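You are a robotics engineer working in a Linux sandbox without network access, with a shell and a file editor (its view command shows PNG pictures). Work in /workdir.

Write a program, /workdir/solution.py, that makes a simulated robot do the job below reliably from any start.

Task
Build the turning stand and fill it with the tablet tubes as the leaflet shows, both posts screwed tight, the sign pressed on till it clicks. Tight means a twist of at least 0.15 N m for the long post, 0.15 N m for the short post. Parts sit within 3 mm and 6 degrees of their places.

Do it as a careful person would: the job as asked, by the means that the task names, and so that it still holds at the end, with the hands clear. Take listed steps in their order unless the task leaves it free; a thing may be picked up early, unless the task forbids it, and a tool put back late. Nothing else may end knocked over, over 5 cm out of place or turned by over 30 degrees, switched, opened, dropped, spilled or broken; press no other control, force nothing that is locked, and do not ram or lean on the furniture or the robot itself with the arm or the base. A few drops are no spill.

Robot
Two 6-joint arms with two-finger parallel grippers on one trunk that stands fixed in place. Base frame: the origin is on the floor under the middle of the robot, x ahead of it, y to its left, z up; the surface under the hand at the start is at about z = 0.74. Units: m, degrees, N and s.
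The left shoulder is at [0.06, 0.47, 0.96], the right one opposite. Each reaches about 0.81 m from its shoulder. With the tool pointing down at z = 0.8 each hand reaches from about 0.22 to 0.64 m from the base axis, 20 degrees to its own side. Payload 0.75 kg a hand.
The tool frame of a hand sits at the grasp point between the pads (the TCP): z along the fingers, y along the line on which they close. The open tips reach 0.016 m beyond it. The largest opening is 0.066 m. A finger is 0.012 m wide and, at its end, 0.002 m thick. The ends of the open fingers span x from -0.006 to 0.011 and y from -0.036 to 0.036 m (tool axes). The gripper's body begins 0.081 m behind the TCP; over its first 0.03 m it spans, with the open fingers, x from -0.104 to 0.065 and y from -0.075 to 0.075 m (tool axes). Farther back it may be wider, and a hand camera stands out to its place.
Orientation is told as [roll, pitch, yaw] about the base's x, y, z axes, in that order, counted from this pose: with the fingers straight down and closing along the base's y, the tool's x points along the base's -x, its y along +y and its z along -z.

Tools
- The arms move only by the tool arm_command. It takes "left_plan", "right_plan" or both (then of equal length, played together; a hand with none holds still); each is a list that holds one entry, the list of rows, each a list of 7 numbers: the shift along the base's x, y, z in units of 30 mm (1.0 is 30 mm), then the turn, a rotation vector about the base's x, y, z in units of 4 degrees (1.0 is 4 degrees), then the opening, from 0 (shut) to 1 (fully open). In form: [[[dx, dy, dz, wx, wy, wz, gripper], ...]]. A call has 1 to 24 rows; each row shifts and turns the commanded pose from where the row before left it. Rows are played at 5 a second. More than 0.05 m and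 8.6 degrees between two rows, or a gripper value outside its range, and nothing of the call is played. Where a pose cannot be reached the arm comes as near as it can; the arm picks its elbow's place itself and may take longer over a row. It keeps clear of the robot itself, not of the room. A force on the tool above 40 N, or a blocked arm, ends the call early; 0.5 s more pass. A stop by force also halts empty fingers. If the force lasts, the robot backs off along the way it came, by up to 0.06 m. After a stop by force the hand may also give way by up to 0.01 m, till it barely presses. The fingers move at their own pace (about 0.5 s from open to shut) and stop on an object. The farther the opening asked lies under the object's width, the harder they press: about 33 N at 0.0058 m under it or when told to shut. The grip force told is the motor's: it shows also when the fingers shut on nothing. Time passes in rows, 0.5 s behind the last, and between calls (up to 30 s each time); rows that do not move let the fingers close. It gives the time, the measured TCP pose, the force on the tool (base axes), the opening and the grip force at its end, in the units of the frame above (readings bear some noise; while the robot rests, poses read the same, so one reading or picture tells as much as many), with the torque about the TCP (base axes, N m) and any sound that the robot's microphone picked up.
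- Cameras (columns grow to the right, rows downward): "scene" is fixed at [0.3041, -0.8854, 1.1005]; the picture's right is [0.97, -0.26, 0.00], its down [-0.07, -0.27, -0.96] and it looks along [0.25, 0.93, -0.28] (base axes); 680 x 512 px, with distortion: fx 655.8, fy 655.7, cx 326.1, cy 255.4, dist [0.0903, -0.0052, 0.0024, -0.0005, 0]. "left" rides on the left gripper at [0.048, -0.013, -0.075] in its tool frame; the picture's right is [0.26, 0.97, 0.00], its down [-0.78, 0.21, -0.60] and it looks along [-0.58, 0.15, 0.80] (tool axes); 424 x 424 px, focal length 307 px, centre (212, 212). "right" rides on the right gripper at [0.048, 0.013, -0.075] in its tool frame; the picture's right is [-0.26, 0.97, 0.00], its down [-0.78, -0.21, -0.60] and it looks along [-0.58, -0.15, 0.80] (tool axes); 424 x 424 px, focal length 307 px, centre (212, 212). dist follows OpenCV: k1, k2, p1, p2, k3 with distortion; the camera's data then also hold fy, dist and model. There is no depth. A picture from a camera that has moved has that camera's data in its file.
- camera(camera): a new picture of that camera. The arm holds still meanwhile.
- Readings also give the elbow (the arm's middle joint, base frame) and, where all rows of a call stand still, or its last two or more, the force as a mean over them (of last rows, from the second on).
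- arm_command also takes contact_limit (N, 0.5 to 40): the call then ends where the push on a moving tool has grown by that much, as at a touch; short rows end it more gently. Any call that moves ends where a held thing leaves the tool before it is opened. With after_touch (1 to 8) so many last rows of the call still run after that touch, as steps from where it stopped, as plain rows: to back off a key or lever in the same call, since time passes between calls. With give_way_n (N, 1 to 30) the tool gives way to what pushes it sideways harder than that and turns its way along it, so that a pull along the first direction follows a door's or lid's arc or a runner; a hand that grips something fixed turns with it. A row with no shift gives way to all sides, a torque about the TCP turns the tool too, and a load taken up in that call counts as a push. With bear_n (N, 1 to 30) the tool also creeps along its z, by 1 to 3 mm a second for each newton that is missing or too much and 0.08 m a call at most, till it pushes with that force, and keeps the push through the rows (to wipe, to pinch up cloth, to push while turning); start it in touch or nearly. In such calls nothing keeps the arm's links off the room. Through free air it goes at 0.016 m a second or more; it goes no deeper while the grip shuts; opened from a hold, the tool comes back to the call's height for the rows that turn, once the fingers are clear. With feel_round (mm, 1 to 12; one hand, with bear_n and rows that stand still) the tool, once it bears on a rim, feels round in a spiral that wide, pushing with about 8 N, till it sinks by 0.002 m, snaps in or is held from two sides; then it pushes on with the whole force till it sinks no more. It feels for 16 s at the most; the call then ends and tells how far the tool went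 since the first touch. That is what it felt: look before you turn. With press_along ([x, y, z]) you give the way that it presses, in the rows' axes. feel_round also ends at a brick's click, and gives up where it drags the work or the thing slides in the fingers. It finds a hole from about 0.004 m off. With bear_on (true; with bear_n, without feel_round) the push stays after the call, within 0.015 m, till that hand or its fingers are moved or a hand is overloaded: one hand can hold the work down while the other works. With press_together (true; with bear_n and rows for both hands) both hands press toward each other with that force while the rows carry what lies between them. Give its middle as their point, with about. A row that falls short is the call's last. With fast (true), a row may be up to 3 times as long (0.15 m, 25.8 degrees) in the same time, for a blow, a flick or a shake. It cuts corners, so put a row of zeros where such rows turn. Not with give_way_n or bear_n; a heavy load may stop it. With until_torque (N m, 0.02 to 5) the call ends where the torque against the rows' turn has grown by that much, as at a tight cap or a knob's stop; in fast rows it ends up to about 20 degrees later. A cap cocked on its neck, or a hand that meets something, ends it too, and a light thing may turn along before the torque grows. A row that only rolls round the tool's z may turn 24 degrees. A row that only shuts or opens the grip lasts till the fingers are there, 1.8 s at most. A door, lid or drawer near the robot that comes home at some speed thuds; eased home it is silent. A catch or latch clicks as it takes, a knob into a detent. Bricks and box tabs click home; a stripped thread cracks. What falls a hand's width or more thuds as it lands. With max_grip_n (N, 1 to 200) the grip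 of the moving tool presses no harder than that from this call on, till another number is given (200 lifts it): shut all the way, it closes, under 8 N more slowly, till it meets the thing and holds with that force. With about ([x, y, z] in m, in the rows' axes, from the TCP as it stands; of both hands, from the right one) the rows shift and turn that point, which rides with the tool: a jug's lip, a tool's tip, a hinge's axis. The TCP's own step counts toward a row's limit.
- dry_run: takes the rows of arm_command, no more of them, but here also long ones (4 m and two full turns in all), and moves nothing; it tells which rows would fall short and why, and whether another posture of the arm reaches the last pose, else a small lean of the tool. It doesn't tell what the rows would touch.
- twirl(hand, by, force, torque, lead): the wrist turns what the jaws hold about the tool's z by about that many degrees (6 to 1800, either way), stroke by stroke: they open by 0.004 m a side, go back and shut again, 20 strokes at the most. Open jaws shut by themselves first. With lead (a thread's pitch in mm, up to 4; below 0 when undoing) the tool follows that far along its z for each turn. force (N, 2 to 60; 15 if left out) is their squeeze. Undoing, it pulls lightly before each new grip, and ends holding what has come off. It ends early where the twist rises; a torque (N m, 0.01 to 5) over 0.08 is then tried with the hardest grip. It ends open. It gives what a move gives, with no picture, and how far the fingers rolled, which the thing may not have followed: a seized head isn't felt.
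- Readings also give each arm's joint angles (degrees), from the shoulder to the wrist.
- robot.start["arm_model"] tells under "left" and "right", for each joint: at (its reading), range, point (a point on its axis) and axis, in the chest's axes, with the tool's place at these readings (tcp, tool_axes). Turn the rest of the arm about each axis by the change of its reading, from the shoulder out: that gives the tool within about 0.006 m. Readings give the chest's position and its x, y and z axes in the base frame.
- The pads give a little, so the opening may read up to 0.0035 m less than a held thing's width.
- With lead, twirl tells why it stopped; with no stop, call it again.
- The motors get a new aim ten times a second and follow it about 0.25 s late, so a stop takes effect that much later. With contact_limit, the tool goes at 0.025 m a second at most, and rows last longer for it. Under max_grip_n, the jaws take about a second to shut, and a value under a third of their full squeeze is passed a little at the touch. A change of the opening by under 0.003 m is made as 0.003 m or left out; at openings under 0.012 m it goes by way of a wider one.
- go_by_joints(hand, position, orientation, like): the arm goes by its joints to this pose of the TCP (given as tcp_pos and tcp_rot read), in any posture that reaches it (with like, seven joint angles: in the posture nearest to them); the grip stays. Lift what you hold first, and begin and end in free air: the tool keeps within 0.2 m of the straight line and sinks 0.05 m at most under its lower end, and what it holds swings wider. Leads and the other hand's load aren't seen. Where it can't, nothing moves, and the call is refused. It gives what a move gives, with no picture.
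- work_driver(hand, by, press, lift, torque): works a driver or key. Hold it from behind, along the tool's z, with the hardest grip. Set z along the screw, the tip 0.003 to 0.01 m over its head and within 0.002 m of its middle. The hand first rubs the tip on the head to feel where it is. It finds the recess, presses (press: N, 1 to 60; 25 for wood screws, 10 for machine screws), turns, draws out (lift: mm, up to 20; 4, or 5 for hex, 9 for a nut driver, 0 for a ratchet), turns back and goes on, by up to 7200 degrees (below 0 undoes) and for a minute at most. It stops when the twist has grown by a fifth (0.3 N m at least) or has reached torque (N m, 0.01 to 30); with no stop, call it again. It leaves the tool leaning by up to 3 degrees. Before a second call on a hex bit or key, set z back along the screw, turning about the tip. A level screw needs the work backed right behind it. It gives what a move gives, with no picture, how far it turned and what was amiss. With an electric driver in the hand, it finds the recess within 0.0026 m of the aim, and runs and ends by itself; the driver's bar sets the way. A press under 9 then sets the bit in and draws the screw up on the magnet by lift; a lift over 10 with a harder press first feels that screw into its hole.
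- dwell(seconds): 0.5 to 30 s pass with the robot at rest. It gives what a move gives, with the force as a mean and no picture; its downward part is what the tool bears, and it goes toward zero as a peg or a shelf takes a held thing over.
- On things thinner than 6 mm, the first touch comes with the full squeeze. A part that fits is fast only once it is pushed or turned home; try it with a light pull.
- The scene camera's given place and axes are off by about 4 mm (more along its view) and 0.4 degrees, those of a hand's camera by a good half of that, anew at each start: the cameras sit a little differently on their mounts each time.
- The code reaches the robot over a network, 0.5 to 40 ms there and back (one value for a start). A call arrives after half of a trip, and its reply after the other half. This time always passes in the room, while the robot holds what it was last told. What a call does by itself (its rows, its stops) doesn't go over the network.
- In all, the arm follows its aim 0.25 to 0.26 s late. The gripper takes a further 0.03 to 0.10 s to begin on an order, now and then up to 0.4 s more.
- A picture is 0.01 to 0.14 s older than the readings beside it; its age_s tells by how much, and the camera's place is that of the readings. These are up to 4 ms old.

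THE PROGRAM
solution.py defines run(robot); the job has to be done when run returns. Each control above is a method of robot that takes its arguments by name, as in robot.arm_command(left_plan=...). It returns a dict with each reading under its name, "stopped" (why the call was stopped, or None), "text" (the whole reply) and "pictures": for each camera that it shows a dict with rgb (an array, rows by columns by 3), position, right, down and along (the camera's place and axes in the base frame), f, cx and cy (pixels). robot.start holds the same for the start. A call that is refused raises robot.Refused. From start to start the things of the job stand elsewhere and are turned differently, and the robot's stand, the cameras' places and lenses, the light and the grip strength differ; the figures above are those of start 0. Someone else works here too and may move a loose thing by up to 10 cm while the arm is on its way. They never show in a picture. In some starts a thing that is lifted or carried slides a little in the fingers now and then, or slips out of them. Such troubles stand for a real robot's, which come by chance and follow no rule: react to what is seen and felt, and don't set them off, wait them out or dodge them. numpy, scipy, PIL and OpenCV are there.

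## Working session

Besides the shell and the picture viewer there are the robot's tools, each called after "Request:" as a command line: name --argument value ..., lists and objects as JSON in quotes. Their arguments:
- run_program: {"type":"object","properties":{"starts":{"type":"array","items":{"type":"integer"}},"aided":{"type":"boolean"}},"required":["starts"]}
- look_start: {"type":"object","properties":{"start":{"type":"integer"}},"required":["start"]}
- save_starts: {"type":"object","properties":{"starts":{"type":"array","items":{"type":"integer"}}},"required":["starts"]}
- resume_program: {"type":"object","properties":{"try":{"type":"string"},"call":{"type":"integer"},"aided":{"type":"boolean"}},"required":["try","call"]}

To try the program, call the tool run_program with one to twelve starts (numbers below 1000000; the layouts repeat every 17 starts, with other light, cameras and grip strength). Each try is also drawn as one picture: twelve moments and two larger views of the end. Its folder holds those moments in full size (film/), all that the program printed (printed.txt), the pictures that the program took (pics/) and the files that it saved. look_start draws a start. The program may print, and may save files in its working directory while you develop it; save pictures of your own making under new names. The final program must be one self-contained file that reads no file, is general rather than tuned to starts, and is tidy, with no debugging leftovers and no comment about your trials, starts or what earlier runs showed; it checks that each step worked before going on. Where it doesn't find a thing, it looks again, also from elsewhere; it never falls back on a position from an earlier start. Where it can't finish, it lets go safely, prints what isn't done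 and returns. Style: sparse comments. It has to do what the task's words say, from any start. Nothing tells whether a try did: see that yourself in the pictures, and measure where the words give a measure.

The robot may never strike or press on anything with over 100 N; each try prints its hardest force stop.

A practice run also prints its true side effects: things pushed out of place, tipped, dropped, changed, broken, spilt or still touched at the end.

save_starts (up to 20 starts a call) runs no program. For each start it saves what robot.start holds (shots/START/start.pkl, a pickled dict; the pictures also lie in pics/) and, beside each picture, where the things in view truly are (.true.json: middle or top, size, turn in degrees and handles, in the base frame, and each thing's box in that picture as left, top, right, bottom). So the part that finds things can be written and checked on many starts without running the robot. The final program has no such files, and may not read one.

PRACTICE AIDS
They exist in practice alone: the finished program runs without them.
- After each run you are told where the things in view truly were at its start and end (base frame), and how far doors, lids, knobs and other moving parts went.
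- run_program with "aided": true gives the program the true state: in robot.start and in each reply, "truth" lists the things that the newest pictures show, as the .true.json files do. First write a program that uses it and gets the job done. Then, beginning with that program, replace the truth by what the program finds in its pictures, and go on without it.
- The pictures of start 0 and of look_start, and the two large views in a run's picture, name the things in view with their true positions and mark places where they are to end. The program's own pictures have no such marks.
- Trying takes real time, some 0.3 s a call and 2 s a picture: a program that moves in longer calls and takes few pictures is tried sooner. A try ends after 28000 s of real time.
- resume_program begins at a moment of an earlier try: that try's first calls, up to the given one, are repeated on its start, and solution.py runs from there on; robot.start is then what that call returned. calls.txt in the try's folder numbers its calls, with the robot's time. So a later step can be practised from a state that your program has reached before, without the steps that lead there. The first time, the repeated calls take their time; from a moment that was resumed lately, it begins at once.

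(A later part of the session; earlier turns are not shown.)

```bash
cd /workdir; ls runs/003_start0 runs/003_start0/pics; grep -v "^right\|^left_\|^chest" runs/003_start0/printed.txt | cut -c1-420 | sed 's/None \[\]//' | head -98; head -5 runs/003_start0/calls.txt
```

```text
runs/003_start0:
calls.txt
film
film.png
pics
printed.txt
solution.py

runs/003_start0/pics:
000_left.json
000_left.png
000_right.json
000_right.png
000_scene.json
000_scene.png
099_left.json
099_left.png
100_scene.json
100_scene.png
107_left.json
107_left.png
109_left.json
109_left.png
/workdir/runs/003_start0 ['.link', 'solution.py', 'printed.txt', 'pics'] True 2 ['Refused', 'start']
start real 0.00 t 0.0 [0.2827, 0.0637, 1.0552] [1.2, 0.6, -0.2] [0.3, 0.6, -0.1] [0.0, -0.03, 0.01] [61.3, 22.7, 0.0, 59.4, 0.0, 99.2, 61.0] None ['scene', 'right', 'left']
zero real 0.74 t 0.8 [0.2827, 0.0637, 1.0552] [1.2, 0.6, -0.2] [0.4, -0.8, 0.6] [-0.09, 0.02, -0.02] [61.3, 22.7, 0.0, 59.4, 0.0, 99.2, 61.0] 
t: 0.8
left joints allow a turn about the tool's z of: [230.0, -110.0]
['stopped', 'text', 't', 'left_tcp_pos', 'left_tcp_rot', 'left_contact_force', 'left_mean force', 'left_torque', 'left_width', 'left_gripper_force', 'left_joint angles', 'left_elbow', 'right_tcp_pos', 'right_tcp_rot', 'right_contact_force', 'right_mean force', 'right_torque', 'right_width', 'right_gripper_force', 'right_joint angles', 'right_elbow', "left joints allow a turn about the tool's z of", 'chest position', 
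zero real 0.51 t 1.5 [0.2827, 0.0637, 1.0552] [1.2, 0.6, -0.2] [0.2, -1.4, 0.2] [-0.02, 0.02, -0.01] [61.3, 22.7, 0.0, 59.4, 0.0, 99.2, 61.0] 
zero real 0.61 t 2.2 [0.2827, 0.0637, 1.0552] [1.2, 0.6, -0.2] [0.7, -0.6, -0.4] [0.0, 0.01, 0.05] [61.3, 22.7, 0.0, 59.4, 0.0, 99.2, 61.0] 
y+150 real 1.25 t 3.8 [0.2835, 0.2118, 1.0576] [1.0, 0.8, -0.1] [4.7, -6.5, 3.8] [0.06, 0.09, 0.11] [49.1, -2.5, 0.0, 93.5, 0.0, 90.4, 48.9] 
zero real 0.61 t 4.5 [0.2831, 0.2123, 1.0569] [1.1, 0.9, -0.2] [4.6, -6.4, 3.4] [0.07, 0.09, 0.15] [49.1, -2.6, 0.0, 93.7, 0.0, 90.3, 48.8] 
zero real 1.13 t 6.1 [0.2831, 0.2125, 1.0568] [1.1, 0.9, -0.2] [3.9, -5.9, 2.6] [0.08, 0.07, 0.11] [49.1, -2.6, 0.0, 93.8, 0.0, 90.3, 48.8] 
x+150 real 2.12 t 7.6 [0.4294, 0.2145, 1.057] [0.8, 1.0, -0.1] [-9.1, 5.3, -4.5] [-0.06, -0.02, 0.14] [34.7, 19.3, 0.0, 64.2, 0.0, 97.7, 34.5] 
zero real 0.53 t 8.4 [0.43, 0.2144, 1.0578] [0.7, 1.0, -0.1] [-9.6, 6.0, -4.6] [-0.09, -0.08, 0.07] [34.7, 19.5, 0.0, 63.9, 0.0, 97.8, 34.5] 
ax0 +1*1.5mm real 0.63 t 9.1 [0.431, 0.2134, 1.0573] [0.7, 1.0, -0.2] [-9.8, 5.2, -5.1] [-0.04, -0.07, 0.11] [34.7, 19.8, 0.0, 63.6, 0.0, 97.9, 34.4] 
ax0 +1*1.5mm real 0.48 t 9.9 [0.4322, 0.213, 1.057] [0.7, 1.0, -0.3] [-10.2, 6.0, -4.8] [-0.1, -0.08, 0.13] [34.6, 20.0, 0.0, 63.3, 0.0, 97.9, 34.3] 
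ax0 +1*1.5mm real 0.55 t 10.6 [0.4339, 0.2127, 1.0571] [0.7, 1.0, -0.3] [-9.0, 5.0, -5.7] [-0.05, -0.06, 0.11] [34.5, 20.4, 0.0, 62.6, 0.0, 98.3, 34.2] 
ax0 +1*1.5mm real 0.68 t 11.4 [0.4353, 0.2122, 1.0568] [0.7, 1.0, -0.3] [-8.9, 5.5, -5.1] [-0.07, -0.1, 0.08] [34.5, 20.7, 0.0, 62.3, 0.0, 98.3, 34.2] 
ax0 +1*1.5mm real 1.70 t 12.1 [0.4376, 0.2126, 1.0559] [0.7, 1.0, -0.2] [-9.3, 5.4, -5.1] [-0.08, -0.09, 0.1] [34.3, 21.1, 0.0, 61.8, 0.0, 98.4, 34.0] 
ax0 +1*1.5mm real 0.79 t 12.9 [0.4384, 0.2122, 1.0567] [0.7, 1.0, -0.3] [-9.8, 5.6, -4.6] [-0.08, -0.06, 0.09] [34.3, 21.4, 0.0, 61.2, 0.0, 98.7, 34.0] 
ax0 +1*1.5mm real 0.60 t 13.6 [0.4397, 0.2126, 1.0572] [0.7, 1.0, -0.2] [-9.8, 5.3, -4.7] [-0.08, -0.1, 0.14] [34.1, 21.6, 0.0, 60.8, 0.0, 98.9, 33.8] 
ax0 +1*1.5mm real 0.54 t 14.4 [0.4408, 0.2124, 1.0569] [0.7, 1.0, -0.3] [-10.6, 5.8, -5.8] [-0.05, -0.1, 0.12] [34.1, 21.8, 0.0, 60.4, 0.0, 99.0, 33.8] 
ax0 -1*1.5mm real 0.54 t 15.1 [0.4409, 0.2124, 1.0569] [0.7, 1.0, -0.3] [-2.9, 2.3, -1.0] [0.0, 0.05, 0.1] [34.1, 21.8, 0.0, 60.4, 0.0, 99.0, 33.8] 
ax0 -1*1.5mm real 0.53 t 15.9 [0.441, 0.2119, 1.0562] [0.7, 0.9, -0.3] [5.1, -4.1, 3.7] [0.06, 0.11, 0.09] [34.1, 21.8, 0.0, 60.6, 0.0, 98.8, 33.8] 
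ax0 -1*1.5mm real 0.49 t 16.6 [0.441, 0.2123, 1.0553] [0.8, 1.0, -0.2] [6.5, -4.5, 3.6] [0.06, 0.1, 0.02] [34.1, 21.8, 0.0, 60.8, 0.0, 98.7, 33.8] 
ax0 -1*1.5mm real 1.19 t 17.4 [0.4402, 0.2129, 1.0528] [0.9, 1.3, -0.2] [9.6, -6.1, 3.6] [0.07, 0.13, -0.03] [34.1, 21.8, 0.0, 61.2, 0.0, 98.5, 33.8] 
ax0 -1*1.5mm real 0.51 t 18.1 [0.4393, 0.2135, 1.0499] [1.1, 1.5, -0.2] [12.0, -7.3, 3.6] [0.05, 0.13, 0.0] [34.1, 21.7, 0.0, 61.9, 0.0, 98.2, 33.8] 
ax0 -1*1.5mm real 0.48 t 18.9 [0.4385, 0.2138, 1.0507] [1.1, 1.5, -0.2] [12.1, -6.7, 4.5] [0.05, 0.09, -0.11] [34.1, 21.6, 0.0, 62.1, 0.0, 98.2, 33.8] 
ax0 -1*1.5mm real 0.51 t 19.6 [0.4373, 0.2148, 1.0508] [1.1, 1.5, -0.2] [10.9, -7.7, 3.7] [0.04, 0.06, -0.08] [34.1, 21.2, 0.0, 62.6, 0.0, 98.1, 33.8] 
ax0 -1*1.5mm real 0.47 t 20.4 [0.4369, 0.2149, 1.0503] [1.1, 1.6, -0.2] [10.9, -6.7, 3.7] [0.01, 0.13, -0.14] [34.1, 21.1, 0.0, 62.9, 0.0, 98.0, 33.9] 
ax1 +1*1.5mm real 0.48 t 21.1 [0.4358, 0.2156, 1.0499] [1.1, 1.6, -0.2] [11.0, -8.3, 3.1] [0.04, 0.1, -0.11] [34.1, 20.8, 0.0, 63.4, 0.0, 97.8, 33.9] 
ax1 +1*1.5mm real 0.52 t 21.9 [0.4347, 0.2162, 1.0508] [1.1, 1.5, -0.2] [11.2, -6.9, 3.6] [0.08, 0.14, -0.02] [34.1, 20.5, 0.0, 63.8, 0.0, 97.7, 33.9] 
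ax1 +1*1.5mm real 1.22 t 22.6 [0.4341, 0.2165, 1.0508] [1.1, 1.5, -0.2] [10.5, -7.3, 3.3] [0.03, 0.02, 0.03] [34.1, 20.2, 0.0, 64.1, 0.0, 97.5, 33.9] 
ax1 +1*1.5mm real 0.52 t 23.4 [0.4328, 0.2173, 1.0499] [1.1, 1.5, -0.2] [9.8, -8.0, 4.1] [0.05, 0.1, 0.1] [34.1, 19.9, 0.0, 64.8, 0.0, 97.2, 33.9] 
ax1 +1*1.5mm real 0.69 t 24.1 [0.4327, 0.2174, 1.0504] [1.1, 1.5, -0.2] [9.0, -6.8, 2.5] [-0.01, -0.05, 0.1] [34.1, 19.9, 0.0, 64.8, 0.0, 97.2, 33.9] 
ax1 +1*1.5mm real 0.49 t 24.9 [0.4333, 0.2191, 1.0513] [1.0, 1.4, -0.2] [10.1, -8.2, 3.1] [-0.05, -0.03, 0.12] [33.9, 19.7, 0.0, 64.9, 0.0, 97.2, 33.6] 
ax1 +1*1.5mm real 0.56 t 25.6 [0.4332, 0.2206, 1.051] [1.0, 1.5, -0.3] [9.4, -7.8, 4.0] [0.03, 0.05, 0.14] [33.8, 19.6, 0.0, 65.0, 0.0, 97.2, 33.4] 
ax1 +1*1.5mm real 0.50 t 26.3 [0.4327, 0.2216, 1.051] [1.1, 1.5, -0.3] [11.0, -8.1, 3.6] [0.06, 0.08, 0.1] [33.7, 19.4, 0.0, 65.3, 0.0, 97.2, 33.4] 
ax1 -1*1.5mm real 0.46 t 27.1 [0.4325, 0.2219, 1.051] [1.1, 1.5, -0.3] [5.9, -6.6, 1.9] [0.04, 0.06, 0.11] [33.7, 19.4, 0.0, 65.4, 0.0, 97.2, 33.4] 
ax1 -1*1.5mm real 1.21 t 27.8 [0.4325, 0.2219, 1.0511] [1.1, 1.5, -0.3] [4.0, -3.1, -0.5] [-0.02, 0.0, 0.01] [33.7, 19.4, 0.0, 65.4, 0.0, 97.2, 33.4] 
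ax1 -1*1.5mm real 0.47 t 28.6 [0.4325, 0.2219, 1.0512] [1.1, 1.5, -0.3] [2.1, -1.0, -1.0] [-0.05, -0.04, 0.02] [33.7, 19.4, 0.0, 65.4, 0.0, 97.2, 33.4] 
ax1 -1*1.5mm real 0.47 t 29.3 [0.4328, 0.2219, 1.0524] [1.0, 1.5, -0.3] [-3.9, 4.5, -4.5] [-0.08, -0.08, -0.08] [33.7, 19.4, 0.0, 65.2, 0.0, 97.3, 33.4] 
ax1 -1*1.5mm real 0.46 t 30.1 [0.4329, 0.2215, 1.0532] [1.0, 1.4, -0.2] [-5.1, 5.2, -4.5] [-0.06, -0.08, -0.12] [33.7, 19.4, 0.0, 65.0, 0.0, 97.4, 33.4] 
ax1 -1*1.5mm real 0.49 t 30.8 [0.433, 0.2212, 1.0542] [0.9, 1.3, -0.2] [-5.6, 4.4, -4.1] [0.01, -0.03, -0.12] [33.7, 19.4, 0.0, 64.8, 0.0, 97.5, 33.5] 
ax1 -1*1.5mm real 0.67 t 31.6 [0.4332, 0.2193, 1.0568] [0.7, 1.0, -0.1] [-8.5, 6.4, -4.7] [-0.08, -0.09, -0.12] [33.9, 19.4, 0.0, 64.1, 0.0, 97.7, 33.8] 
ax1 -1*1.5mm real 0.56 t 32.3 [0.4329, 0.2181, 1.0572] [0.7, 1.0, -0.2] [-7.9, 5.8, -3.9] [-0.05, -0.06, -0.11] [34.1, 19.5, 0.0, 64.1, 0.0, 97.7, 33.8] 
ax2 +1*1.5mm real 1.13 t 33.1 [0.4327, 0.2178, 1.0578] [0.7, 1.0, -0.2] [-8.5, 6.7, -4.6] [-0.09, -0.06, -0.11] [34.1, 19.5, 0.0, 63.9, 0.0, 97.9, 33.9] 
ax2 +1*1.5mm real 0.51 t 33.8 [0.4333, 0.2173, 1.0597] [0.7, 1.0, -0.2] [-9.1, 7.6, -4.9] [-0.06, -0.08, -0.12] [34.1, 19.8, 0.0, 63.1, 0.0, 98.3, 33.9] 
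ax2 +1*1.5mm real 0.47 t 34.6 [0.4328, 0.2175, 1.06] [0.8, 1.1, -0.2] [-7.3, 5.3, -4.4] [-0.09, -0.11, -0.08] [34.1, 19.8, 0.0, 63.0, 0.0, 98.6, 33.9] 
ax2 +1*1.5mm real 0.47 t 35.3 [0.4329, 0.2173, 1.0623] [0.8, 1.0, -0.2] [-7.9, 6.6, -4.0] [-0.09, -0.09, -0.1] [34.1, 19.8, 0.0, 62.6, 0.0, 98.9, 33.9] 
ax2 +1*1.5mm real 0.50 t 36.1 [0.4328, 0.2174, 1.0638] [0.7, 1.0, -0.2] [-8.8, 6.9, -5.4] [-0.1, -0.1, -0.11] [34.1, 19.8, 0.0, 62.3, 0.0, 99.2, 33.9] 
ax2 +1*1.5mm real 0.47 t 36.8 [0.4327, 0.2173, 1.0662] [0.7, 1.0, -0.2] [-9.6, 6.9, -5.2] [-0.04, -0.09, -0.05] [34.1, 19.9, 0.0, 61.7, 0.0, 99.7, 33.9] 
ax2 +1*1.5mm real 0.49 t 37.6 [0.4328, 0.2174, 1.068] [0.7, 1.0, -0.2] [-8.6, 7.4, -5.8] [-0.07, -0.12, -0.09] [34.2, 19.9, 0.0, 61.3, 0.0, 100.0, 33.9] 
ax2 +1*1.5mm real 1.16 t 38.3 [0.433, 0.2171, 1.0697] [0.7, 0.9, -0.2] [-9.2, 7.4, -5.6] [-0.06, -0.11, -0.13] [34.2, 20.0, 0.0, 60.8, 0.0, 100.4, 33.9] 
ax2 -1*1.5mm real 0.68 t 39.1 [0.433, 0.217, 1.0698] [0.7, 0.9, -0.2] [-5.4, 4.7, -2.1] [0.04, 0.12, -0.09] [34.2, 20.0, 0.0, 60.8, 0.0, 100.4, 33.9] 
ax2 -1*1.5mm real 0.49 t 39.8 [0.4341, 0.216, 1.0696] [0.5, 0.6, -0.2] [1.7, 0.7, 3.5] [0.04, 0.07, -0.09] [34.2, 20.0, 0.0, 60.8, 0.0, 100.0, 33.9] 
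ax2 -1*1.5mm real 0.46 t 40.5 [0.4343, 0.216, 1.0676] [0.5, 0.6, -0.2] [3.5, -1.8, 3.7] [0.06, 0.1, -0.13] [34.2, 20.0, 0.0, 61.2, 0.0, 99.7, 33.9] 
ax2 -1*1.5mm real 0.51 t 41.3 [0.4343, 0.216, 1.0656] [0.5, 0.7, -0.2] [3.4, -0.6, 3.8] [0.08, 0.14, -0.11] [34.2, 20.0, 0.0, 61.6, 0.0, 99.3, 34.0] 
ax2 -1*1.5mm real 0.64 t 42.0 [0.4345, 0.2158, 1.0634] [0.6, 0.7, -0.2] [4.6, -2.0, 3.3] [0.07, 0.07, -0.04] [34.2, 20.0, 0.0, 62.0, 0.0, 99.0, 34.0] 
ax2 -1*1.5mm real 0.51 t 42.8 [0.4345, 0.2156, 1.0615] [0.6, 0.7, -0.2] [4.1, -1.7, 4.3] [0.07, 0.13, -0.09] [34.2, 20.0, 0.0, 62.3, 0.0, 98.6, 34.0] 
ax2 -1*1.5mm real 1.20 t 43.5 [0.4348, 0.2156, 1.0596] [0.6, 0.7, -0.2] [4.7, -1.8, 3.6] [0.06, 0.11, -0.05] [34.2, 20.0, 0.0, 62.7, 0.0, 98.2, 34.0] 
ax2 -1*1.5mm real 0.53 t 44.3 [0.4347, 0.2155, 1.0587] [0.6, 0.8, -0.2] [4.4, -2.3, 2.8] [0.05, 0.12, -0.08] [34.2, 20.0, 0.0, 62.9, 0.0, 98.0, 34.0] 
ax3 +1 deg real 0.60 t 45.0 [0.4335, 0.217, 1.0572] [1.6, 1.3, -0.1] [-9.1, 6.2, -5.8] [-0.12, -0.06, -0.14] [34.4, 20.3, 0.0, 62.8, -0.6, 98.9, 34.1] 
ax3 +1 deg real 0.52 t 45.8 [0.4334, 0.2169, 1.0567] [2.5, 1.4, -0.1] [-8.8, 6.8, -4.4] [-0.1, -0.03, -0.13] [34.7, 20.8, 0.0, 62.2, -1.3, 99.6, 34.3] 
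ax3 +1 deg real 0.50 t 46.5 [0.4335, 0.2169, 1.0561] [3.6, 1.1, -0.1] [-8.5, 7.7, -4.4] [-0.14, -0.05, -0.16] [35.1, 21.2, 0.0, 61.7, -2.3, 100.2, 34.7] 
ax3 +1 deg real 0.57 t 47.3 [0.4333, 0.2166, 1.0569] [4.5, 1.2, -0.1] [-8.7, 7.2, -5.9] [-0.11, -0.02, -0.12] [35.5, 21.7, 0.0, 60.7, -3.0, 101.2, 34.9] 
ax3 +1 deg real 0.66 t 48.0 [0.4325, 0.2175, 1.0569] [5.4, 1.3, 0.0] [-9.4, 8.1, -5.3] [-0.14, -0.06, -0.14] [35.7, 21.9, 0.0, 60.5, -3.7, 101.8, 35.0] 
ax3 -1 deg real 1.18 t 48.8 [0.4333, 0.2158, 1.0567] [5.0, 1.1, -0.1] [1.1, -0.7, 1.7] [0.15, 0.02, -0.05] [35.8, 21.9, 0.0, 60.5, -3.5, 101.4, 35.0] 
ax3 -1 deg real 0.51 t 49.5 [0.4332, 0.2124, 1.0539] [4.0, 1.2, -0.3] [6.9, -5.6, 3.4] [0.18, 0.08, 0.04] [35.8, 21.9, 0.0, 61.0, -2.6, 100.4, 35.0] 
ax3 -1 deg real 0.74 t 50.3 [0.4325, 0.2101, 1.051] [3.3, 1.5, -0.3] [10.1, -7.7, 3.4] [0.15, 0.05, 0.12] [35.7, 21.9, 0.0, 61.5, -1.8, 99.7, 35.0] 
ax3 -1 deg real 0.71 t 51.0 [0.4327, 0.2099, 1.0503] [2.4, 1.5, -0.4] [9.9, -8.5, 4.9] [0.13, 0.05, 0.12] [35.4, 21.4, 0.0, 62.4, -1.1, 98.8, 34.7] 
ax3 -1 deg real 0.68 t 51.8 [0.4329, 0.2099, 1.0501] [1.3, 1.4, -0.4] [9.3, -8.1, 4.5] [0.12, 0.03, 0.03] [35.0, 20.9, 0.0, 63.1, -0.2, 97.9, 34.5] 
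ax4 +1 deg real 0.73 t 52.5 [0.4312, 0.2119, 1.0504] [1.1, 2.2, -0.3] [-2.2, -0.8, -3.4] [0.0, -0.12, 0.12] [34.6, 20.8, 0.0, 63.2, 0.4, 98.4, 34.3] 
ax4 +1 deg real 0.72 t 53.3 [0.4295, 0.2129, 1.0565] [0.8, 3.1, -0.4] [-10.6, 4.9, -4.8] [0.01, -0.14, 0.12] [34.4, 21.0, 0.0, 61.9, 1.1, 100.2, 34.1] 
ax4 +1 deg real 1.42 t 54.0 [0.4298, 0.2125, 1.0562] [0.7, 3.9, -0.4] [-10.5, 5.1, -4.1] [-0.03, -0.14, 0.13] [34.1, 21.6, 0.0, 61.0, 1.7, 101.0, 33.9] 
ax4 +1 deg real 0.78 t 54.8 [0.4296, 0.213, 1.057] [0.9, 4.5, -0.4] [-9.8, 5.9, -5.0] [0.02, -0.11, 0.15] [34.1, 22.0, 0.0, 60.2, 1.8, 102.0, 33.9] 
ax4 +1 deg real 0.65 t 55.5 [0.4302, 0.2122, 1.0567] [0.8, 5.7, -0.4] [-10.4, 5.9, -5.4] [0.01, -0.15, 0.11] [33.8, 23.1, 0.0, 58.7, 2.6, 103.5, 33.8] 
ax4 -1 deg real 0.75 t 56.3 [0.4322, 0.2112, 1.0568] [0.5, 5.2, -0.4] [2.7, -2.4, 2.0] [0.02, 0.13, 0.11] [33.8, 23.1, 0.0, 58.7, 2.5, 102.9, 33.8] 
ax4 -1 deg real 0.77 t 57.0 [0.434, 0.2123, 1.0521] [0.9, 4.7, -0.2] [11.7, -6.7, 4.5] [0.03, 0.15, 0.0] [33.8, 23.1, 0.0, 59.6, 1.9, 101.9, 33.8] 
ax4 -1 deg real 0.78 t 57.8 [0.4353, 0.2134, 1.051] [0.8, 3.6, -0.1] [11.2, -6.1, 4.2] [-0.01, 0.14, -0.04] [33.8, 22.3, 0.0, 61.0, 1.4, 100.2, 33.8] 
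ax4 -1 deg real 0.68 t 58.5 [0.4359, 0.2149, 1.0513] [1.1, 2.8, -0.1] [11.2, -7.3, 4.5] [0.04, 0.17, -0.12] [33.8, 21.8, 0.0, 61.6, 0.7, 99.6, 33.8] 
ax4 -1 deg real 1.18 t 59.2 [0.4356, 0.2146, 1.0509] [0.9, 2.0, 0.0] [8.0, -5.1, 1.3] [-0.02, 0.04, -0.15] [34.0, 21.0, 0.0, 62.9, 0.4, 98.2, 34.0] 
ax5 +1 deg real 0.60 t 60.0 [0.4359, 0.2146, 1.0505] [0.9, 1.8, 0.6] [10.9, -6.8, 3.9] [0.02, 0.15, -0.11] [34.1, 21.0, 0.0, 63.0, 0.3, 98.0, 34.6] 
ax5 +1 deg real 0.67 t 60.8 [0.4353, 0.2151, 1.0501] [1.0, 1.7, 1.5] [10.5, -6.7, 3.6] [-0.03, 0.07, -0.13] [34.1, 20.8, 0.0, 63.3, 0.2, 97.9, 35.6] 
ax5 +1 deg real 0.64 t 61.5 [0.4354, 0.2154, 1.0502] [1.2, 1.6, 2.7] [8.6, -4.1, 1.8] [-0.07, 0.03, -0.12] [34.1, 20.8, 0.0, 63.3, 0.1, 97.9, 36.8] 
ax5 +1 deg real 0.50 t 62.2 [0.4355, 0.2156, 1.0503] [1.3, 1.5, 3.8] [8.5, -5.4, 2.2] [-0.03, 0.07, -0.11] [34.1, 20.8, 0.0, 63.3, 0.0, 97.9, 37.8] 
ax5 +1 deg real 0.63 t 63.0 [0.4354, 0.2156, 1.0503] [1.4, 1.4, 4.9] [7.6, -3.6, 0.3] [-0.04, 0.03, -0.11] [34.2, 20.8, 0.0, 63.3, -0.2, 97.9, 39.0] 
ax5 -1 deg real 0.56 t 63.7 [0.4352, 0.2149, 1.051] [1.2, 1.4, 4.4] [11.0, -7.4, 3.3] [0.15, 0.06, 0.15] [34.2, 20.7, 0.0, 63.4, 0.0, 97.8, 38.6] 
ax5 -1 deg real 1.23 t 64.5 [0.4342, 0.2154, 1.0508] [1.4, 1.6, 3.5] [-0.2, 0.6, -2.2] [-0.11, -0.08, 0.1] [34.2, 20.7, 0.0, 63.3, 0.0, 98.1, 37.7] 
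ax5 -1 deg real 0.56 t 65.2 [0.4348, 0.2145, 1.0509] [1.1, 1.5, 2.5] [7.9, -7.1, 3.5] [0.14, 0.07, 0.13] [34.3, 20.7, 0.0, 63.4, 0.1, 97.9, 36.7] 
ax5 -1 deg real 0.68 t 66.0 [0.435, 0.2149, 1.051] [1.2, 1.5, 1.7] [5.6, -3.3, 1.0] [0.03, 0.1, 0.11] [34.3, 20.7, 0.0, 63.4, -0.1, 97.9, 35.9] 
ax5 -1 deg real 0.83 t 66.7 [0.434, 0.2152, 1.0506] [1.2, 1.7, 0.4] [-0.5, 0.3, -2.6] [-0.12, -0.02, 0.14] [34.3, 20.6, 0.0, 63.5, 0.0, 97.9, 34.6] 
taken ['stopped', 'text', 'taken', 'truth', 'pictures'] 1.0694544315338135
1.378612995147705
{'stopped': None, 'text': 'left hand would fall short: row 1 (row 1: the arm is stretched; short by 0.216 m and 0.0 degrees; no clear posture reaches the last pose from here)', 'left hand would fall short': 'row 1 (row 1: the arm is stretched; short by 0.216 m and 0.0 degrees; no clear posture reaches the last pose from here)', 'truth': [{'name': 'stand foot', 'centre': [0.512, 0.004, 0.778], 'size': [0.14, 0.14, 0.0
t: 68.4
t: 70.3
zero real 0.54 t 71.0 [0.3987, 0.2987, 0.9916] [0.3, -28.4, -20.3] [6.0, -4.8, 0.2] [0.06, 0.09, 0.07] [29.2, -10.8, 0.0, 120.0, -6.6, 43.0, 12.6] 
long real 3.63 t 76.4 [0.3994, 0.3702, 0.9929] [-0.3, -28.8, -20.1] [5.6, -3.3, 0.2] [0.01, -0.11, 0.08] [14.8, -16.1, 0.0, 124.9, 4.2, 42.6, -7.8] 
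1 0.8 s arm_command
2 1.5 s arm_command
3 2.2 s arm_command
4 3.8 s arm_command
5 4.5 s arm_command
```

```bash
cd /workdir; mkdir -p dev; cat > dev/kin.py <<'E'
import numpy as np
from scipy.spatial.transform import Rotation as Rot
DOWN = np.diag([-1.0, 1.0, -1.0])
def rotm(v): return Rot.from_rotvec(v).as_matrix()
def rotv(R): return Rot.from_matrix(R).as_rotvec()
def Rz(a): c,s=np.cos(a),np.sin(a); return np.array([[c,-s,0],[s,c,0],[0,0,1.]])
def Ry(a): c,s=np.cos(a),np.sin(a); return np.array([[c,0,s],[0,1,0],[-s,0,c]])
def Rx(a): c,s=np.cos(a),np.sin(a); return np.array([[1,0,0],[0,c,-s],[0,s,c]])
UP=np.array([0.05955,0,0.3]); FORE=0.3; HAND=0.1998
SH={'left':np.array([0.06,0.47,0.96]),'right':np.array([0.06,-0.47,0.96])}
def fk(side,q,full=False):
    R1=Rz(q[0]); R2=R1@Ry(q[1]); R3=R2@Ry(q[2]); R4=R3@Rz(q[3]); R5=R4@Ry(q[4]); R6=R5@Rz(q[5])
    s=SH[side]; e=s+R2@UP; w=e+FORE*R3[:,2]; p=w+HAND*R6[:,2]
    if full: return p,R6,np.array([s,s,e,w,w,w]),np.array([R1[:,2],R1[:,1],R2[:,1],R3[:,2],R4[:,1],R5[:,2]])
    return p,R6
def jac(side,q):
    p,R,P,A=fk(side,q,True)
    return np.vstack([np.cross(A,p-P).T,A.T])
def ik(side,p,R):
    w=p-HAND*R[:,2]-SH[side]
    q0=np.arctan2(w[1],w[0]); r=np.hypot(w[0],w[1]); d=np.linalg.norm(w); U=np.linalg.norm(UP); off=np.arctan2(UP[0],UP[2])
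    c=(d*d-U*U-FORE*FORE)/(2*U*FORE)
    if abs(c)>1: return None
    b=np.arccos(c)
    q1=np.arctan2(r,w[2])-np.arctan2(FORE*np.sin(b),U+FORE*c)-off; q2=b+off
    M=(Rz(q0)@Ry(q1+q2)).T@R
    return np.array([q0,q1,q2,np.arctan2(M[1,2],M[0,2]),np.arccos(np.clip(M[2,2],-1,1)),np.arctan2(M[2,1],-M[2,0])])
def pose_of(r,side):
    return np.array(r[side+'_tcp_pos']),Rot.from_euler('xyz',r[side+'_tcp_rot'],degrees=True).as_matrix()@DOWN
def q_of(r,side):
    q=np.radians(np.delete(r[side+'_joint angles'],2))
    return q*np.array([-1,1,1,-1,1,-1]) if side=='left' else q
def tool(side,p,tilt,roll=0,head=0):
    d=np.asarray(p)-SH[side]
    return Rz(np.arctan2(d[1],d[0])+np.radians(head))@Ry(np.pi-np.radians(tilt))@Rz(np.radians(roll))
class Simple:
    def __init__(s,robot,side):
        s.robot=robot; s.side=side; s.p,s.R=pose_of(robot.start,side); s.g=1; s.r=robot.start
    def go(s,p,R,g=None,step=0.045,hold=0,**k):
        if g is not None: s.g=g
        p=np.asarray(p,float)
        q0=ik(s.side,s.p,s.R); q1=ik(s.side,p,R)
        n=1
        while True:
            P=[fk(s.side,q0+(q1-q0)*i/n) for i in range(n+1)]
            rows=[[*((b[0]-a[0])/0.03),*(np.degrees(rotv(b[1]@a[1].T))/4),s.g] for a,b in zip(P,P[1:])]
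            A=np.array(rows)
            if np.linalg.norm(A[:,:3],axis=1).max()*0.03<=step and np.linalg.norm(A[:,3:6],axis=1).max()*4<8.4: break
            n+=1
        rows=A.tolist()+[[0,0,0,0,0,0,s.g]]*hold
        for i in range(0,len(rows),24):
            s.r=s.robot.arm_command(**{s.side+'_plan':[rows[i:i+24]]},**k)
            if s.r['stopped']: print('STOP',s.r['stopped'])
        s.p,s.R=p,R
        return s.r
E
cat > solution.py <<'E'
import sys; sys.path.insert(0,'/workdir/dev')
from kin import *
import pickle,time
def run(robot):
    log=[]; rng=np.random.default_rng(1); t0=time.time()
    print(time.ctime())
    A={s:Simple(robot,s) for s in ('left','right')}
    def snap(side,cam=None):
        c=robot.camera(camera=cam or side)
        a=A[side]
        log.append(dict(side=side,cam=cam or side,r={k:v for k,v in a.r.items() if k not in('pictures','text','truth')},cmd=(a.p,a.R),pic=c['pictures'][cam or side]))
    def park(side):
        sg=1 if side=='left' else -1
        p=[0.33,0.47*sg,1.08]; A[side].go(p,tool(side,p,0))
    for s in A: A[s].go(A[s].p*[1,1,0]+[0,0,1.0] if A[s].p[2]<1 else A[s].p,A[s].R)
    park('right'); park('left')
    for side in A:
        sg=1 if side=='left' else -1
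        poses=[]
        while len(poses)<36:
            p=np.array([rng.uniform(.28,.6),sg*rng.uniform(-.02,.42),rng.uniform(.95,1.08)])
            R=tool(side,p,rng.uniform(-15,45),rng.uniform(-165,165),rng.uniform(-25,25))
            q=ik(side,p,R)
            if q is None or q[2]<np.radians(35) or abs(q[5])>2.95 or q[4]<0.3 or q[4]>2.1: continue
            c=p+R@[.048,0,-.075]; d=R@np.array([-.45,.12*sg,.89])
            if d[2]>-0.55: continue
            hit=c+d*(0.77-c[2])/d[2]
            if not(0.36<hit[0]<0.58 and -0.33<hit[1]<0.27): continue
            poses.append((p,R,q))
        poses.sort(key=lambda a:a[2][5]); poses=poses[::2]+poses[1::2][::-1]
        for i,(p,R,q) in enumerate(poses):
            A[side].go(p,R,hold=1); snap(side)
            if i%4==0: snap(side,'scene')
        park(side)
    pickle.dump(dict(log=log,truth=robot.start.get('truth'),start=robot.start),open('log.pkl','wb'))
    print(time.ctime(),time.time()-t0)
E
python3 -c "
import sys; sys.path.insert(0,'dev')
from kin import *
import pickle
for i in range(4):
  d=pickle.load(open(f'shots/{i}/start.pkl','rb'))
  for s in ('left','right'):
    m=d['arm_model'][s]
    q=np.radians(np.delete(m['at'],2))*([-1,1,1,-1,1,-1] if s=='left' else 1)
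    p,R=fk(s,q); print((p-[0,0,.96]-m['tcp']).round(4), np.abs(R-np.array(m['tool_axes']).T).max().round(4),np.abs(R-np.array(m['tool_axes'])).max().round(4), np.degrees(ik(s,*pose_of(d,s))-q).round(2))
    c=d['pictures'][s]; print('   ',(R.T@(c['position']-p)).round(4),(R.T@c['right']).round(4),(R.T@c['down']).round(4),(R.T@c['along']).round(4))
"
```

```text
[-0.     -0.     -0.0001] 0.0009 0.0222 [-0.04 -0.01 -0.03  0.06  0.01 -0.1 ]
    [ 0.0476 -0.0127 -0.0745] [2.574e-01 9.664e-01 2.000e-04] [-0.7752  0.2066 -0.5971] [-0.5771  0.1535  0.8021]
[-0.     -0.     -0.0001] 0.0008 0.0263 [ 0.02 -0.07  0.1  -0.03 -0.11  0.04]
    [ 0.0469  0.0124 -0.0747] [-2.562e-01  9.666e-01 -4.000e-04] [-0.7754 -0.2056 -0.5971] [-0.5772 -0.1526  0.8022]
[-0.0001 -0.0001 -0.    ] 0.0008 0.0205 [ 0.02  0.04 -0.09  0.02  0.05 -0.08]
    [ 0.0477 -0.0129 -0.0743] [2.564e-01 9.666e-01 3.000e-04] [-0.7748  0.2057 -0.5978] [-0.5778  0.153   0.8017]
[-0.0001  0.     -0.0001] 0.0008 0.0346 [-0.05 -0.    0.01  0.03 -0.04  0.03]
    [ 0.0483  0.0126 -0.0748] [-2.573e-01  9.664e-01  1.000e-04] [-0.7746 -0.2061 -0.598 ] [-0.5777 -0.154   0.8017]
[-0.0001  0.     -0.    ] 0.0008 0.0265 [-0.04  0.04 -0.1   0.1   0.06 -0.05]
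    [ 0.0475 -0.013  -0.0742] [2.571e-01 9.663e-01 7.000e-04] [-0.7749  0.2065 -0.5973] [-0.5774  0.1531  0.802 ]
[-0. -0.  0.] 0.0009 0.0355 [-0.03 -0.02  0.02  0.02 -0.06  0.02]
    [ 0.0481  0.0121 -0.0747] [-2.563e-01  9.666e-01  4.000e-04] [-0.7751 -0.2052 -0.5975] [-0.5775 -0.1535  0.8019]
[-0.     -0.     -0.0001] 0.0008 0.0302 [-0.05  0.    0.    0.09 -0.04 -0.15]
    [ 0.0476 -0.0126 -0.0745] [2.574e-01 9.663e-01 1.000e-04] [-0.7751  0.2065 -0.597 ] [-0.577   0.1536  0.8022]
[-0.0001 -0.     -0.0001] 0.0009 0.0282 [ 0.05 -0.03  0.01 -0.04  0.01  0.09]
    [ 0.0473  0.0118 -0.0745] [-0.2558  0.9666  0.    ] [-0.7754 -0.2052 -0.5972] [-0.5773 -0.1528  0.8022]
```

Request:
run_program --starts '[0,3,9]' --aided true

```text
start 0: the program ran to its end; ended at 157 s after 169 calls; force stops 0; side effects: none; picture: runs/004_start0/film.png
truly, at the start (base frame, m): stand foot middle [0.512, 0.004, 0.778], turned -90.0 degrees; brass bearing middle [0.497, 0.395, 0.745], turned -158.0 degrees; orange turntable middle [0.398, 0.285, 0.759], turned 85.0 degrees; orange tablet tube middle [0.625, -0.204, 0.782], turned 158.0 degrees; orange tablet tube middle [0.358, -0.178, 0.782], turned 165.0 degrees; orange tablet tube middle [0.41, -0.347, 0.782], turned -58.0 degrees; orange tablet tube middle [0.408, -0.115, 0.782], turned -83.0 degrees; orange tablet tube middle [0.331, -0.265, 0.782], turned 0.0 degrees; blue turntable middle [0.568, 0.207, 0.759], turned 90.0 degrees; blue tablet tube middle [0.508, -0.246, 0.782], turned 18.0 degrees; blue tablet tube middle [0.483, -0.105, 0.782], turned 172.0 degrees; blue tablet tube middle [0.625, -0.137, 0.782], turned 23.0 degrees; blue tablet tube middle [0.598, -0.345, 0.782], turned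 9.0 degrees; blue tablet tube middle [0.446, -0.418, 0.782], turned -82.0 degrees; long post middle [0.537, 0.311, 0.809], turned -123.0 degrees; short post middle [0.652, 0.403, 0.784], turned 75.0 degrees
truly, at the end (base frame, m): stand foot middle [0.512, 0.004, 0.778], turned -90.0 degrees; brass bearing middle [0.497, 0.395, 0.745], turned -158.0 degrees; orange turntable middle [0.398, 0.285, 0.759], turned 85.0 degrees; orange tablet tube middle [0.625, -0.204, 0.782], turned 158.0 degrees; orange tablet tube middle [0.358, -0.178, 0.782], turned 165.0 degrees; orange tablet tube middle [0.41, -0.347, 0.782], turned -58.0 degrees; orange tablet tube middle [0.408, -0.115, 0.782], turned -83.0 degrees; orange tablet tube middle [0.331, -0.265, 0.782], turned 0.0 degrees; blue turntable middle [0.568, 0.207, 0.759], turned 90.0 degrees; blue tablet tube middle [0.508, -0.246, 0.782], turned 18.0 degrees; blue tablet tube middle [0.483, -0.105, 0.782], turned 172.0 degrees; blue tablet tube middle [0.625, -0.137, 0.782], turned 23.0 degrees; blue tablet tube middle [0.598, -0.345, 0.782], turned 9.0 degrees; blue tablet tube middle [0.446, -0.418, 0.782], turned -82.0 degrees; long post middle [0.537, 0.311, 0.809], turned -123.0 degrees; short post middle [0.652, 0.403, 0.784], turned 75.0 degrees
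Thu Dec 24 09:12:18 2026
Thu Dec 24 09:15:23 2026 185.51178812980652

start 3: the program ran to its end; ended at 151 s after 169 calls; force stops 0; side effects: none; picture: runs/004_start3/film.png
truly, at the start (base frame, m): stand foot middle [0.559, -0.003, 0.778], turned -137.0 degrees; brass bearing middle [0.329, 0.438, 0.745], turned -9.0 degrees; orange turntable middle [0.357, 0.248, 0.759], turned -75.0 degrees; orange tablet tube middle [0.426, 0.026, 0.782], turned 109.0 degrees; orange tablet tube middle [0.383, -0.261, 0.782], turned 83.0 degrees; orange tablet tube middle [0.395, -0.332, 0.782], turned -77.0 degrees; orange tablet tube middle [0.425, -0.17, 0.782], turned 101.0 degrees; orange tablet tube middle [0.328, -0.047, 0.782], turned -13.0 degrees; blue turntable middle [0.574, 0.211, 0.759], turned -78.0 degrees; blue tablet tube middle [0.539, -0.205, 0.782], turned 69.0 degrees; blue tablet tube middle [0.355, -0.183, 0.782], turned -94.0 degrees; blue tablet tube middle [0.456, -0.382, 0.782], turned 123.0 degrees; blue tablet tube middle [0.455, -0.318, 0.782], turned -98.0 degrees; blue tablet tube middle [0.343, 0.026, 0.782], turned -140.0 degrees; long post middle [0.428, 0.375, 0.809], turned -81.0 degrees; short post middle [0.366, 0.367, 0.784], turned -34.0 degrees
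truly, at the end (base frame, m): stand foot middle [0.559, -0.003, 0.778], turned -137.0 degrees; brass bearing middle [0.329, 0.438, 0.745], turned -9.0 degrees; orange turntable middle [0.357, 0.248, 0.759], turned -75.0 degrees; orange tablet tube middle [0.426, 0.026, 0.782], turned 109.0 degrees; orange tablet tube middle [0.383, -0.261, 0.782], turned 83.0 degrees; orange tablet tube middle [0.395, -0.332, 0.782], turned -77.0 degrees; orange tablet tube middle [0.425, -0.17, 0.782], turned 101.0 degrees; orange tablet tube middle [0.328, -0.047, 0.782], turned -13.0 degrees; blue turntable middle [0.574, 0.211, 0.759], turned -78.0 degrees; blue tablet tube middle [0.539, -0.205, 0.782], turned 69.0 degrees; blue tablet tube middle [0.355, -0.183, 0.782], turned -94.0 degrees; blue tablet tube middle [0.456, -0.382, 0.782], turned 123.0 degrees; blue tablet tube middle [0.455, -0.318, 0.782], turned -98.0 degrees; blue tablet tube middle [0.343, 0.026, 0.782], turned -140.0 degrees; long post middle [0.428, 0.375, 0.809], turned -81.0 degrees; short post middle [0.366, 0.367, 0.784], turned -34.0 degrees
Thu Dec 24 09:12:21 2026
Thu Dec 24 09:15:29 2026 188.3428988456726

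start 9: the program ran to its end; ended at 154 s after 169 calls; force stops 0; side effects: none; picture: runs/004_start9/film.png
truly, at the start (base frame, m): stand foot middle [0.397, 0.141, 0.778], turned -165.0 degrees; brass bearing middle [0.409, 0.501, 0.745], turned -1.0 degrees; orange turntable middle [0.452, 0.311, 0.759], turned -88.0 degrees; orange tablet tube middle [0.316, -0.001, 0.782], turned -157.0 degrees; orange tablet tube middle [0.494, -0.027, 0.782], turned -23.0 degrees; orange tablet tube middle [0.352, -0.188, 0.782], turned -11.0 degrees; orange tablet tube middle [0.412, -0.138, 0.782], turned 122.0 degrees; orange tablet tube middle [0.619, -0.056, 0.782], turned -104.0 degrees; blue turntable middle [0.593, 0.112, 0.759], turned 143.0 degrees; blue tablet tube middle [0.491, -0.291, 0.782], turned 173.0 degrees; blue tablet tube middle [0.422, -0.025, 0.782], turned -134.0 degrees; blue tablet tube middle [0.462, -0.207, 0.782], turned -170.0 degrees; blue tablet tube middle [0.481, -0.14, 0.782], turned -3.0 degrees; blue tablet tube middle [0.323, -0.137, 0.782], turned -172.0 degrees; long post middle [0.466, 0.456, 0.809], turned -119.0 degrees; short post middle [0.322, 0.336, 0.784], turned -16.0 degrees
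truly, at the end (base frame, m): stand foot middle [0.397, 0.141, 0.778], turned -165.0 degrees; brass bearing middle [0.409, 0.501, 0.745], turned -1.0 degrees; orange turntable middle [0.452, 0.311, 0.759], turned -88.0 degrees; orange tablet tube middle [0.316, -0.001, 0.782], turned -157.0 degrees; orange tablet tube middle [0.494, -0.027, 0.782], turned -23.0 degrees; orange tablet tube middle [0.352, -0.188, 0.782], turned -11.0 degrees; orange tablet tube middle [0.412, -0.138, 0.782], turned 122.0 degrees; orange tablet tube middle [0.619, -0.056, 0.782], turned -104.0 degrees; blue turntable middle [0.593, 0.112, 0.759], turned 143.0 degrees; blue tablet tube middle [0.491, -0.291, 0.782], turned 173.0 degrees; blue tablet tube middle [0.422, -0.025, 0.782], turned -134.0 degrees; blue tablet tube middle [0.462, -0.207, 0.782], turned -170.0 degrees; blue tablet tube middle [0.481, -0.14, 0.782], turned -3.0 degrees; blue tablet tube middle [0.323, -0.137, 0.782], turned -172.0 degrees; long post middle [0.466, 0.456, 0.809], turned -119.0 degrees; short post middle [0.322, 0.336, 0.784], turned -16.0 degrees
Thu Dec 24 09:12:22 2026
Thu Dec 24 09:15:33 2026 191.92326307296753
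```

```bash
cd /workdir; cat > dev/mont.py <<'E'
import cv2,numpy as np
def mont(ims,path,cols=4,scale=1,rgb=True):
    ims=[cv2.resize(np.ascontiguousarray(i[...,::-1] if rgb else i),None,fx=scale,fy=scale,interpolation=cv2.INTER_CUBIC if scale>=1 else cv2.INTER_AREA) for i in ims]
    h=max(i.shape[0] for i in ims);w=max(i.shape[1] for i in ims)
    ims=[np.pad(i,((0,h-i.shape[0]),(0,w-i.shape[1]),(0,0))) for i in ims]
    while len(ims)%cols: ims.append(ims[0]*0)
    cv2.imwrite(path,np.vstack([np.hstack(ims[r:r+cols]) for r in range(0,len(ims),cols)]))
E
cd dev; python3 -c "
from mont import *
import pickle
d=pickle.load(open('../runs/004_start9/log.pkl','rb'))
S=[e['pic']['rgb'] for e in d['log'] if e['cam']=='scene']
S=[(255*(s/255.)**0.6).astype(np.uint8)[:330,100:520] for s in S]
mont(S[:6],'../v/a.png',3,1.4)
"
```

```text
(no output)
```

View /workdir/v/a.png

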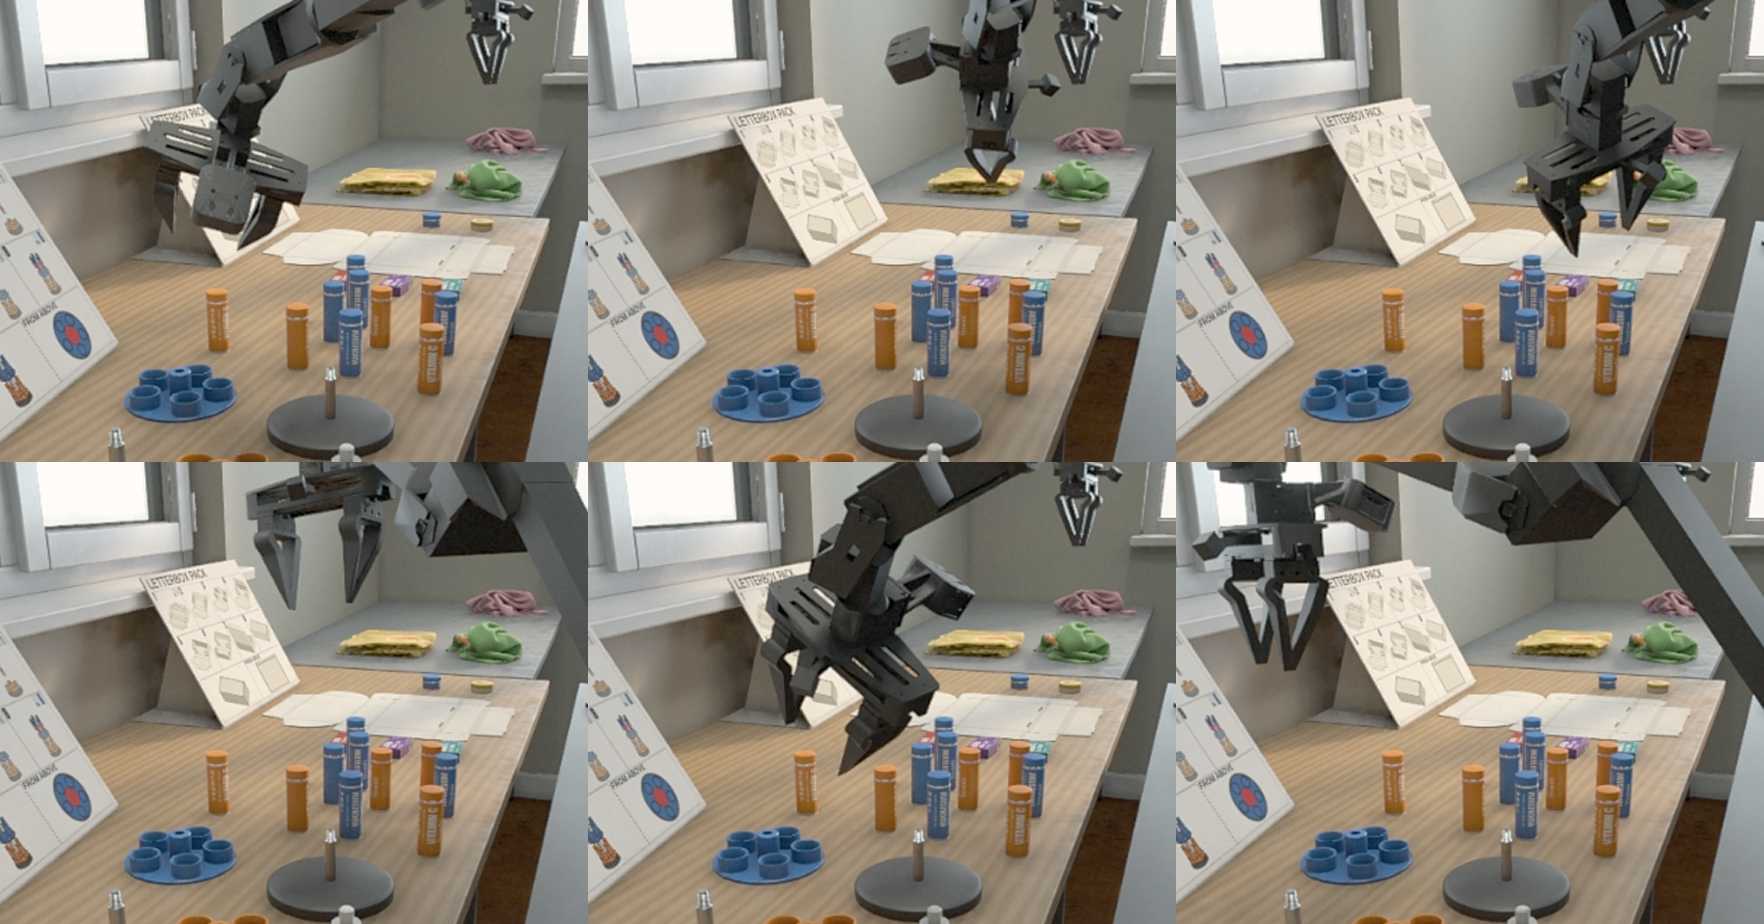

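```bash
cd /workdir/dev; cat > t1.py <<'E'
from mont import *
import pickle
d=pickle.load(open('../runs/004_start9/log.pkl','rb'))
out=[]
for e in [e for e in d['log'] if e['cam']!='scene'][1::6]:
    p=e['pic']; im=p['rgb'].copy(); R=np.array([p['right'],p['down'],p['along']])
    for t in d['truth']:
        a=np.linspace(0,6.283,40); z=t['foot_top_z'][1] if 'tube' in t['name'] else 0.745
        P=np.c_[t['centre'][0]+t['size'][0]/2*np.cos(a),t['centre'][1]+t['size'][0]/2*np.sin(a),a*0+z]
        c=(P-p['position'])@R.T
        if (c[:,2]>0.02).all(): cv2.polylines(im,[(c[:,:2]/c[:,2:]*307+212).astype(np.int32)],0,(0,255,0))
    out.append(im)
mont(out,'../v/a.png',4)
E
python3 t1.py
```

```text
(no output)
```

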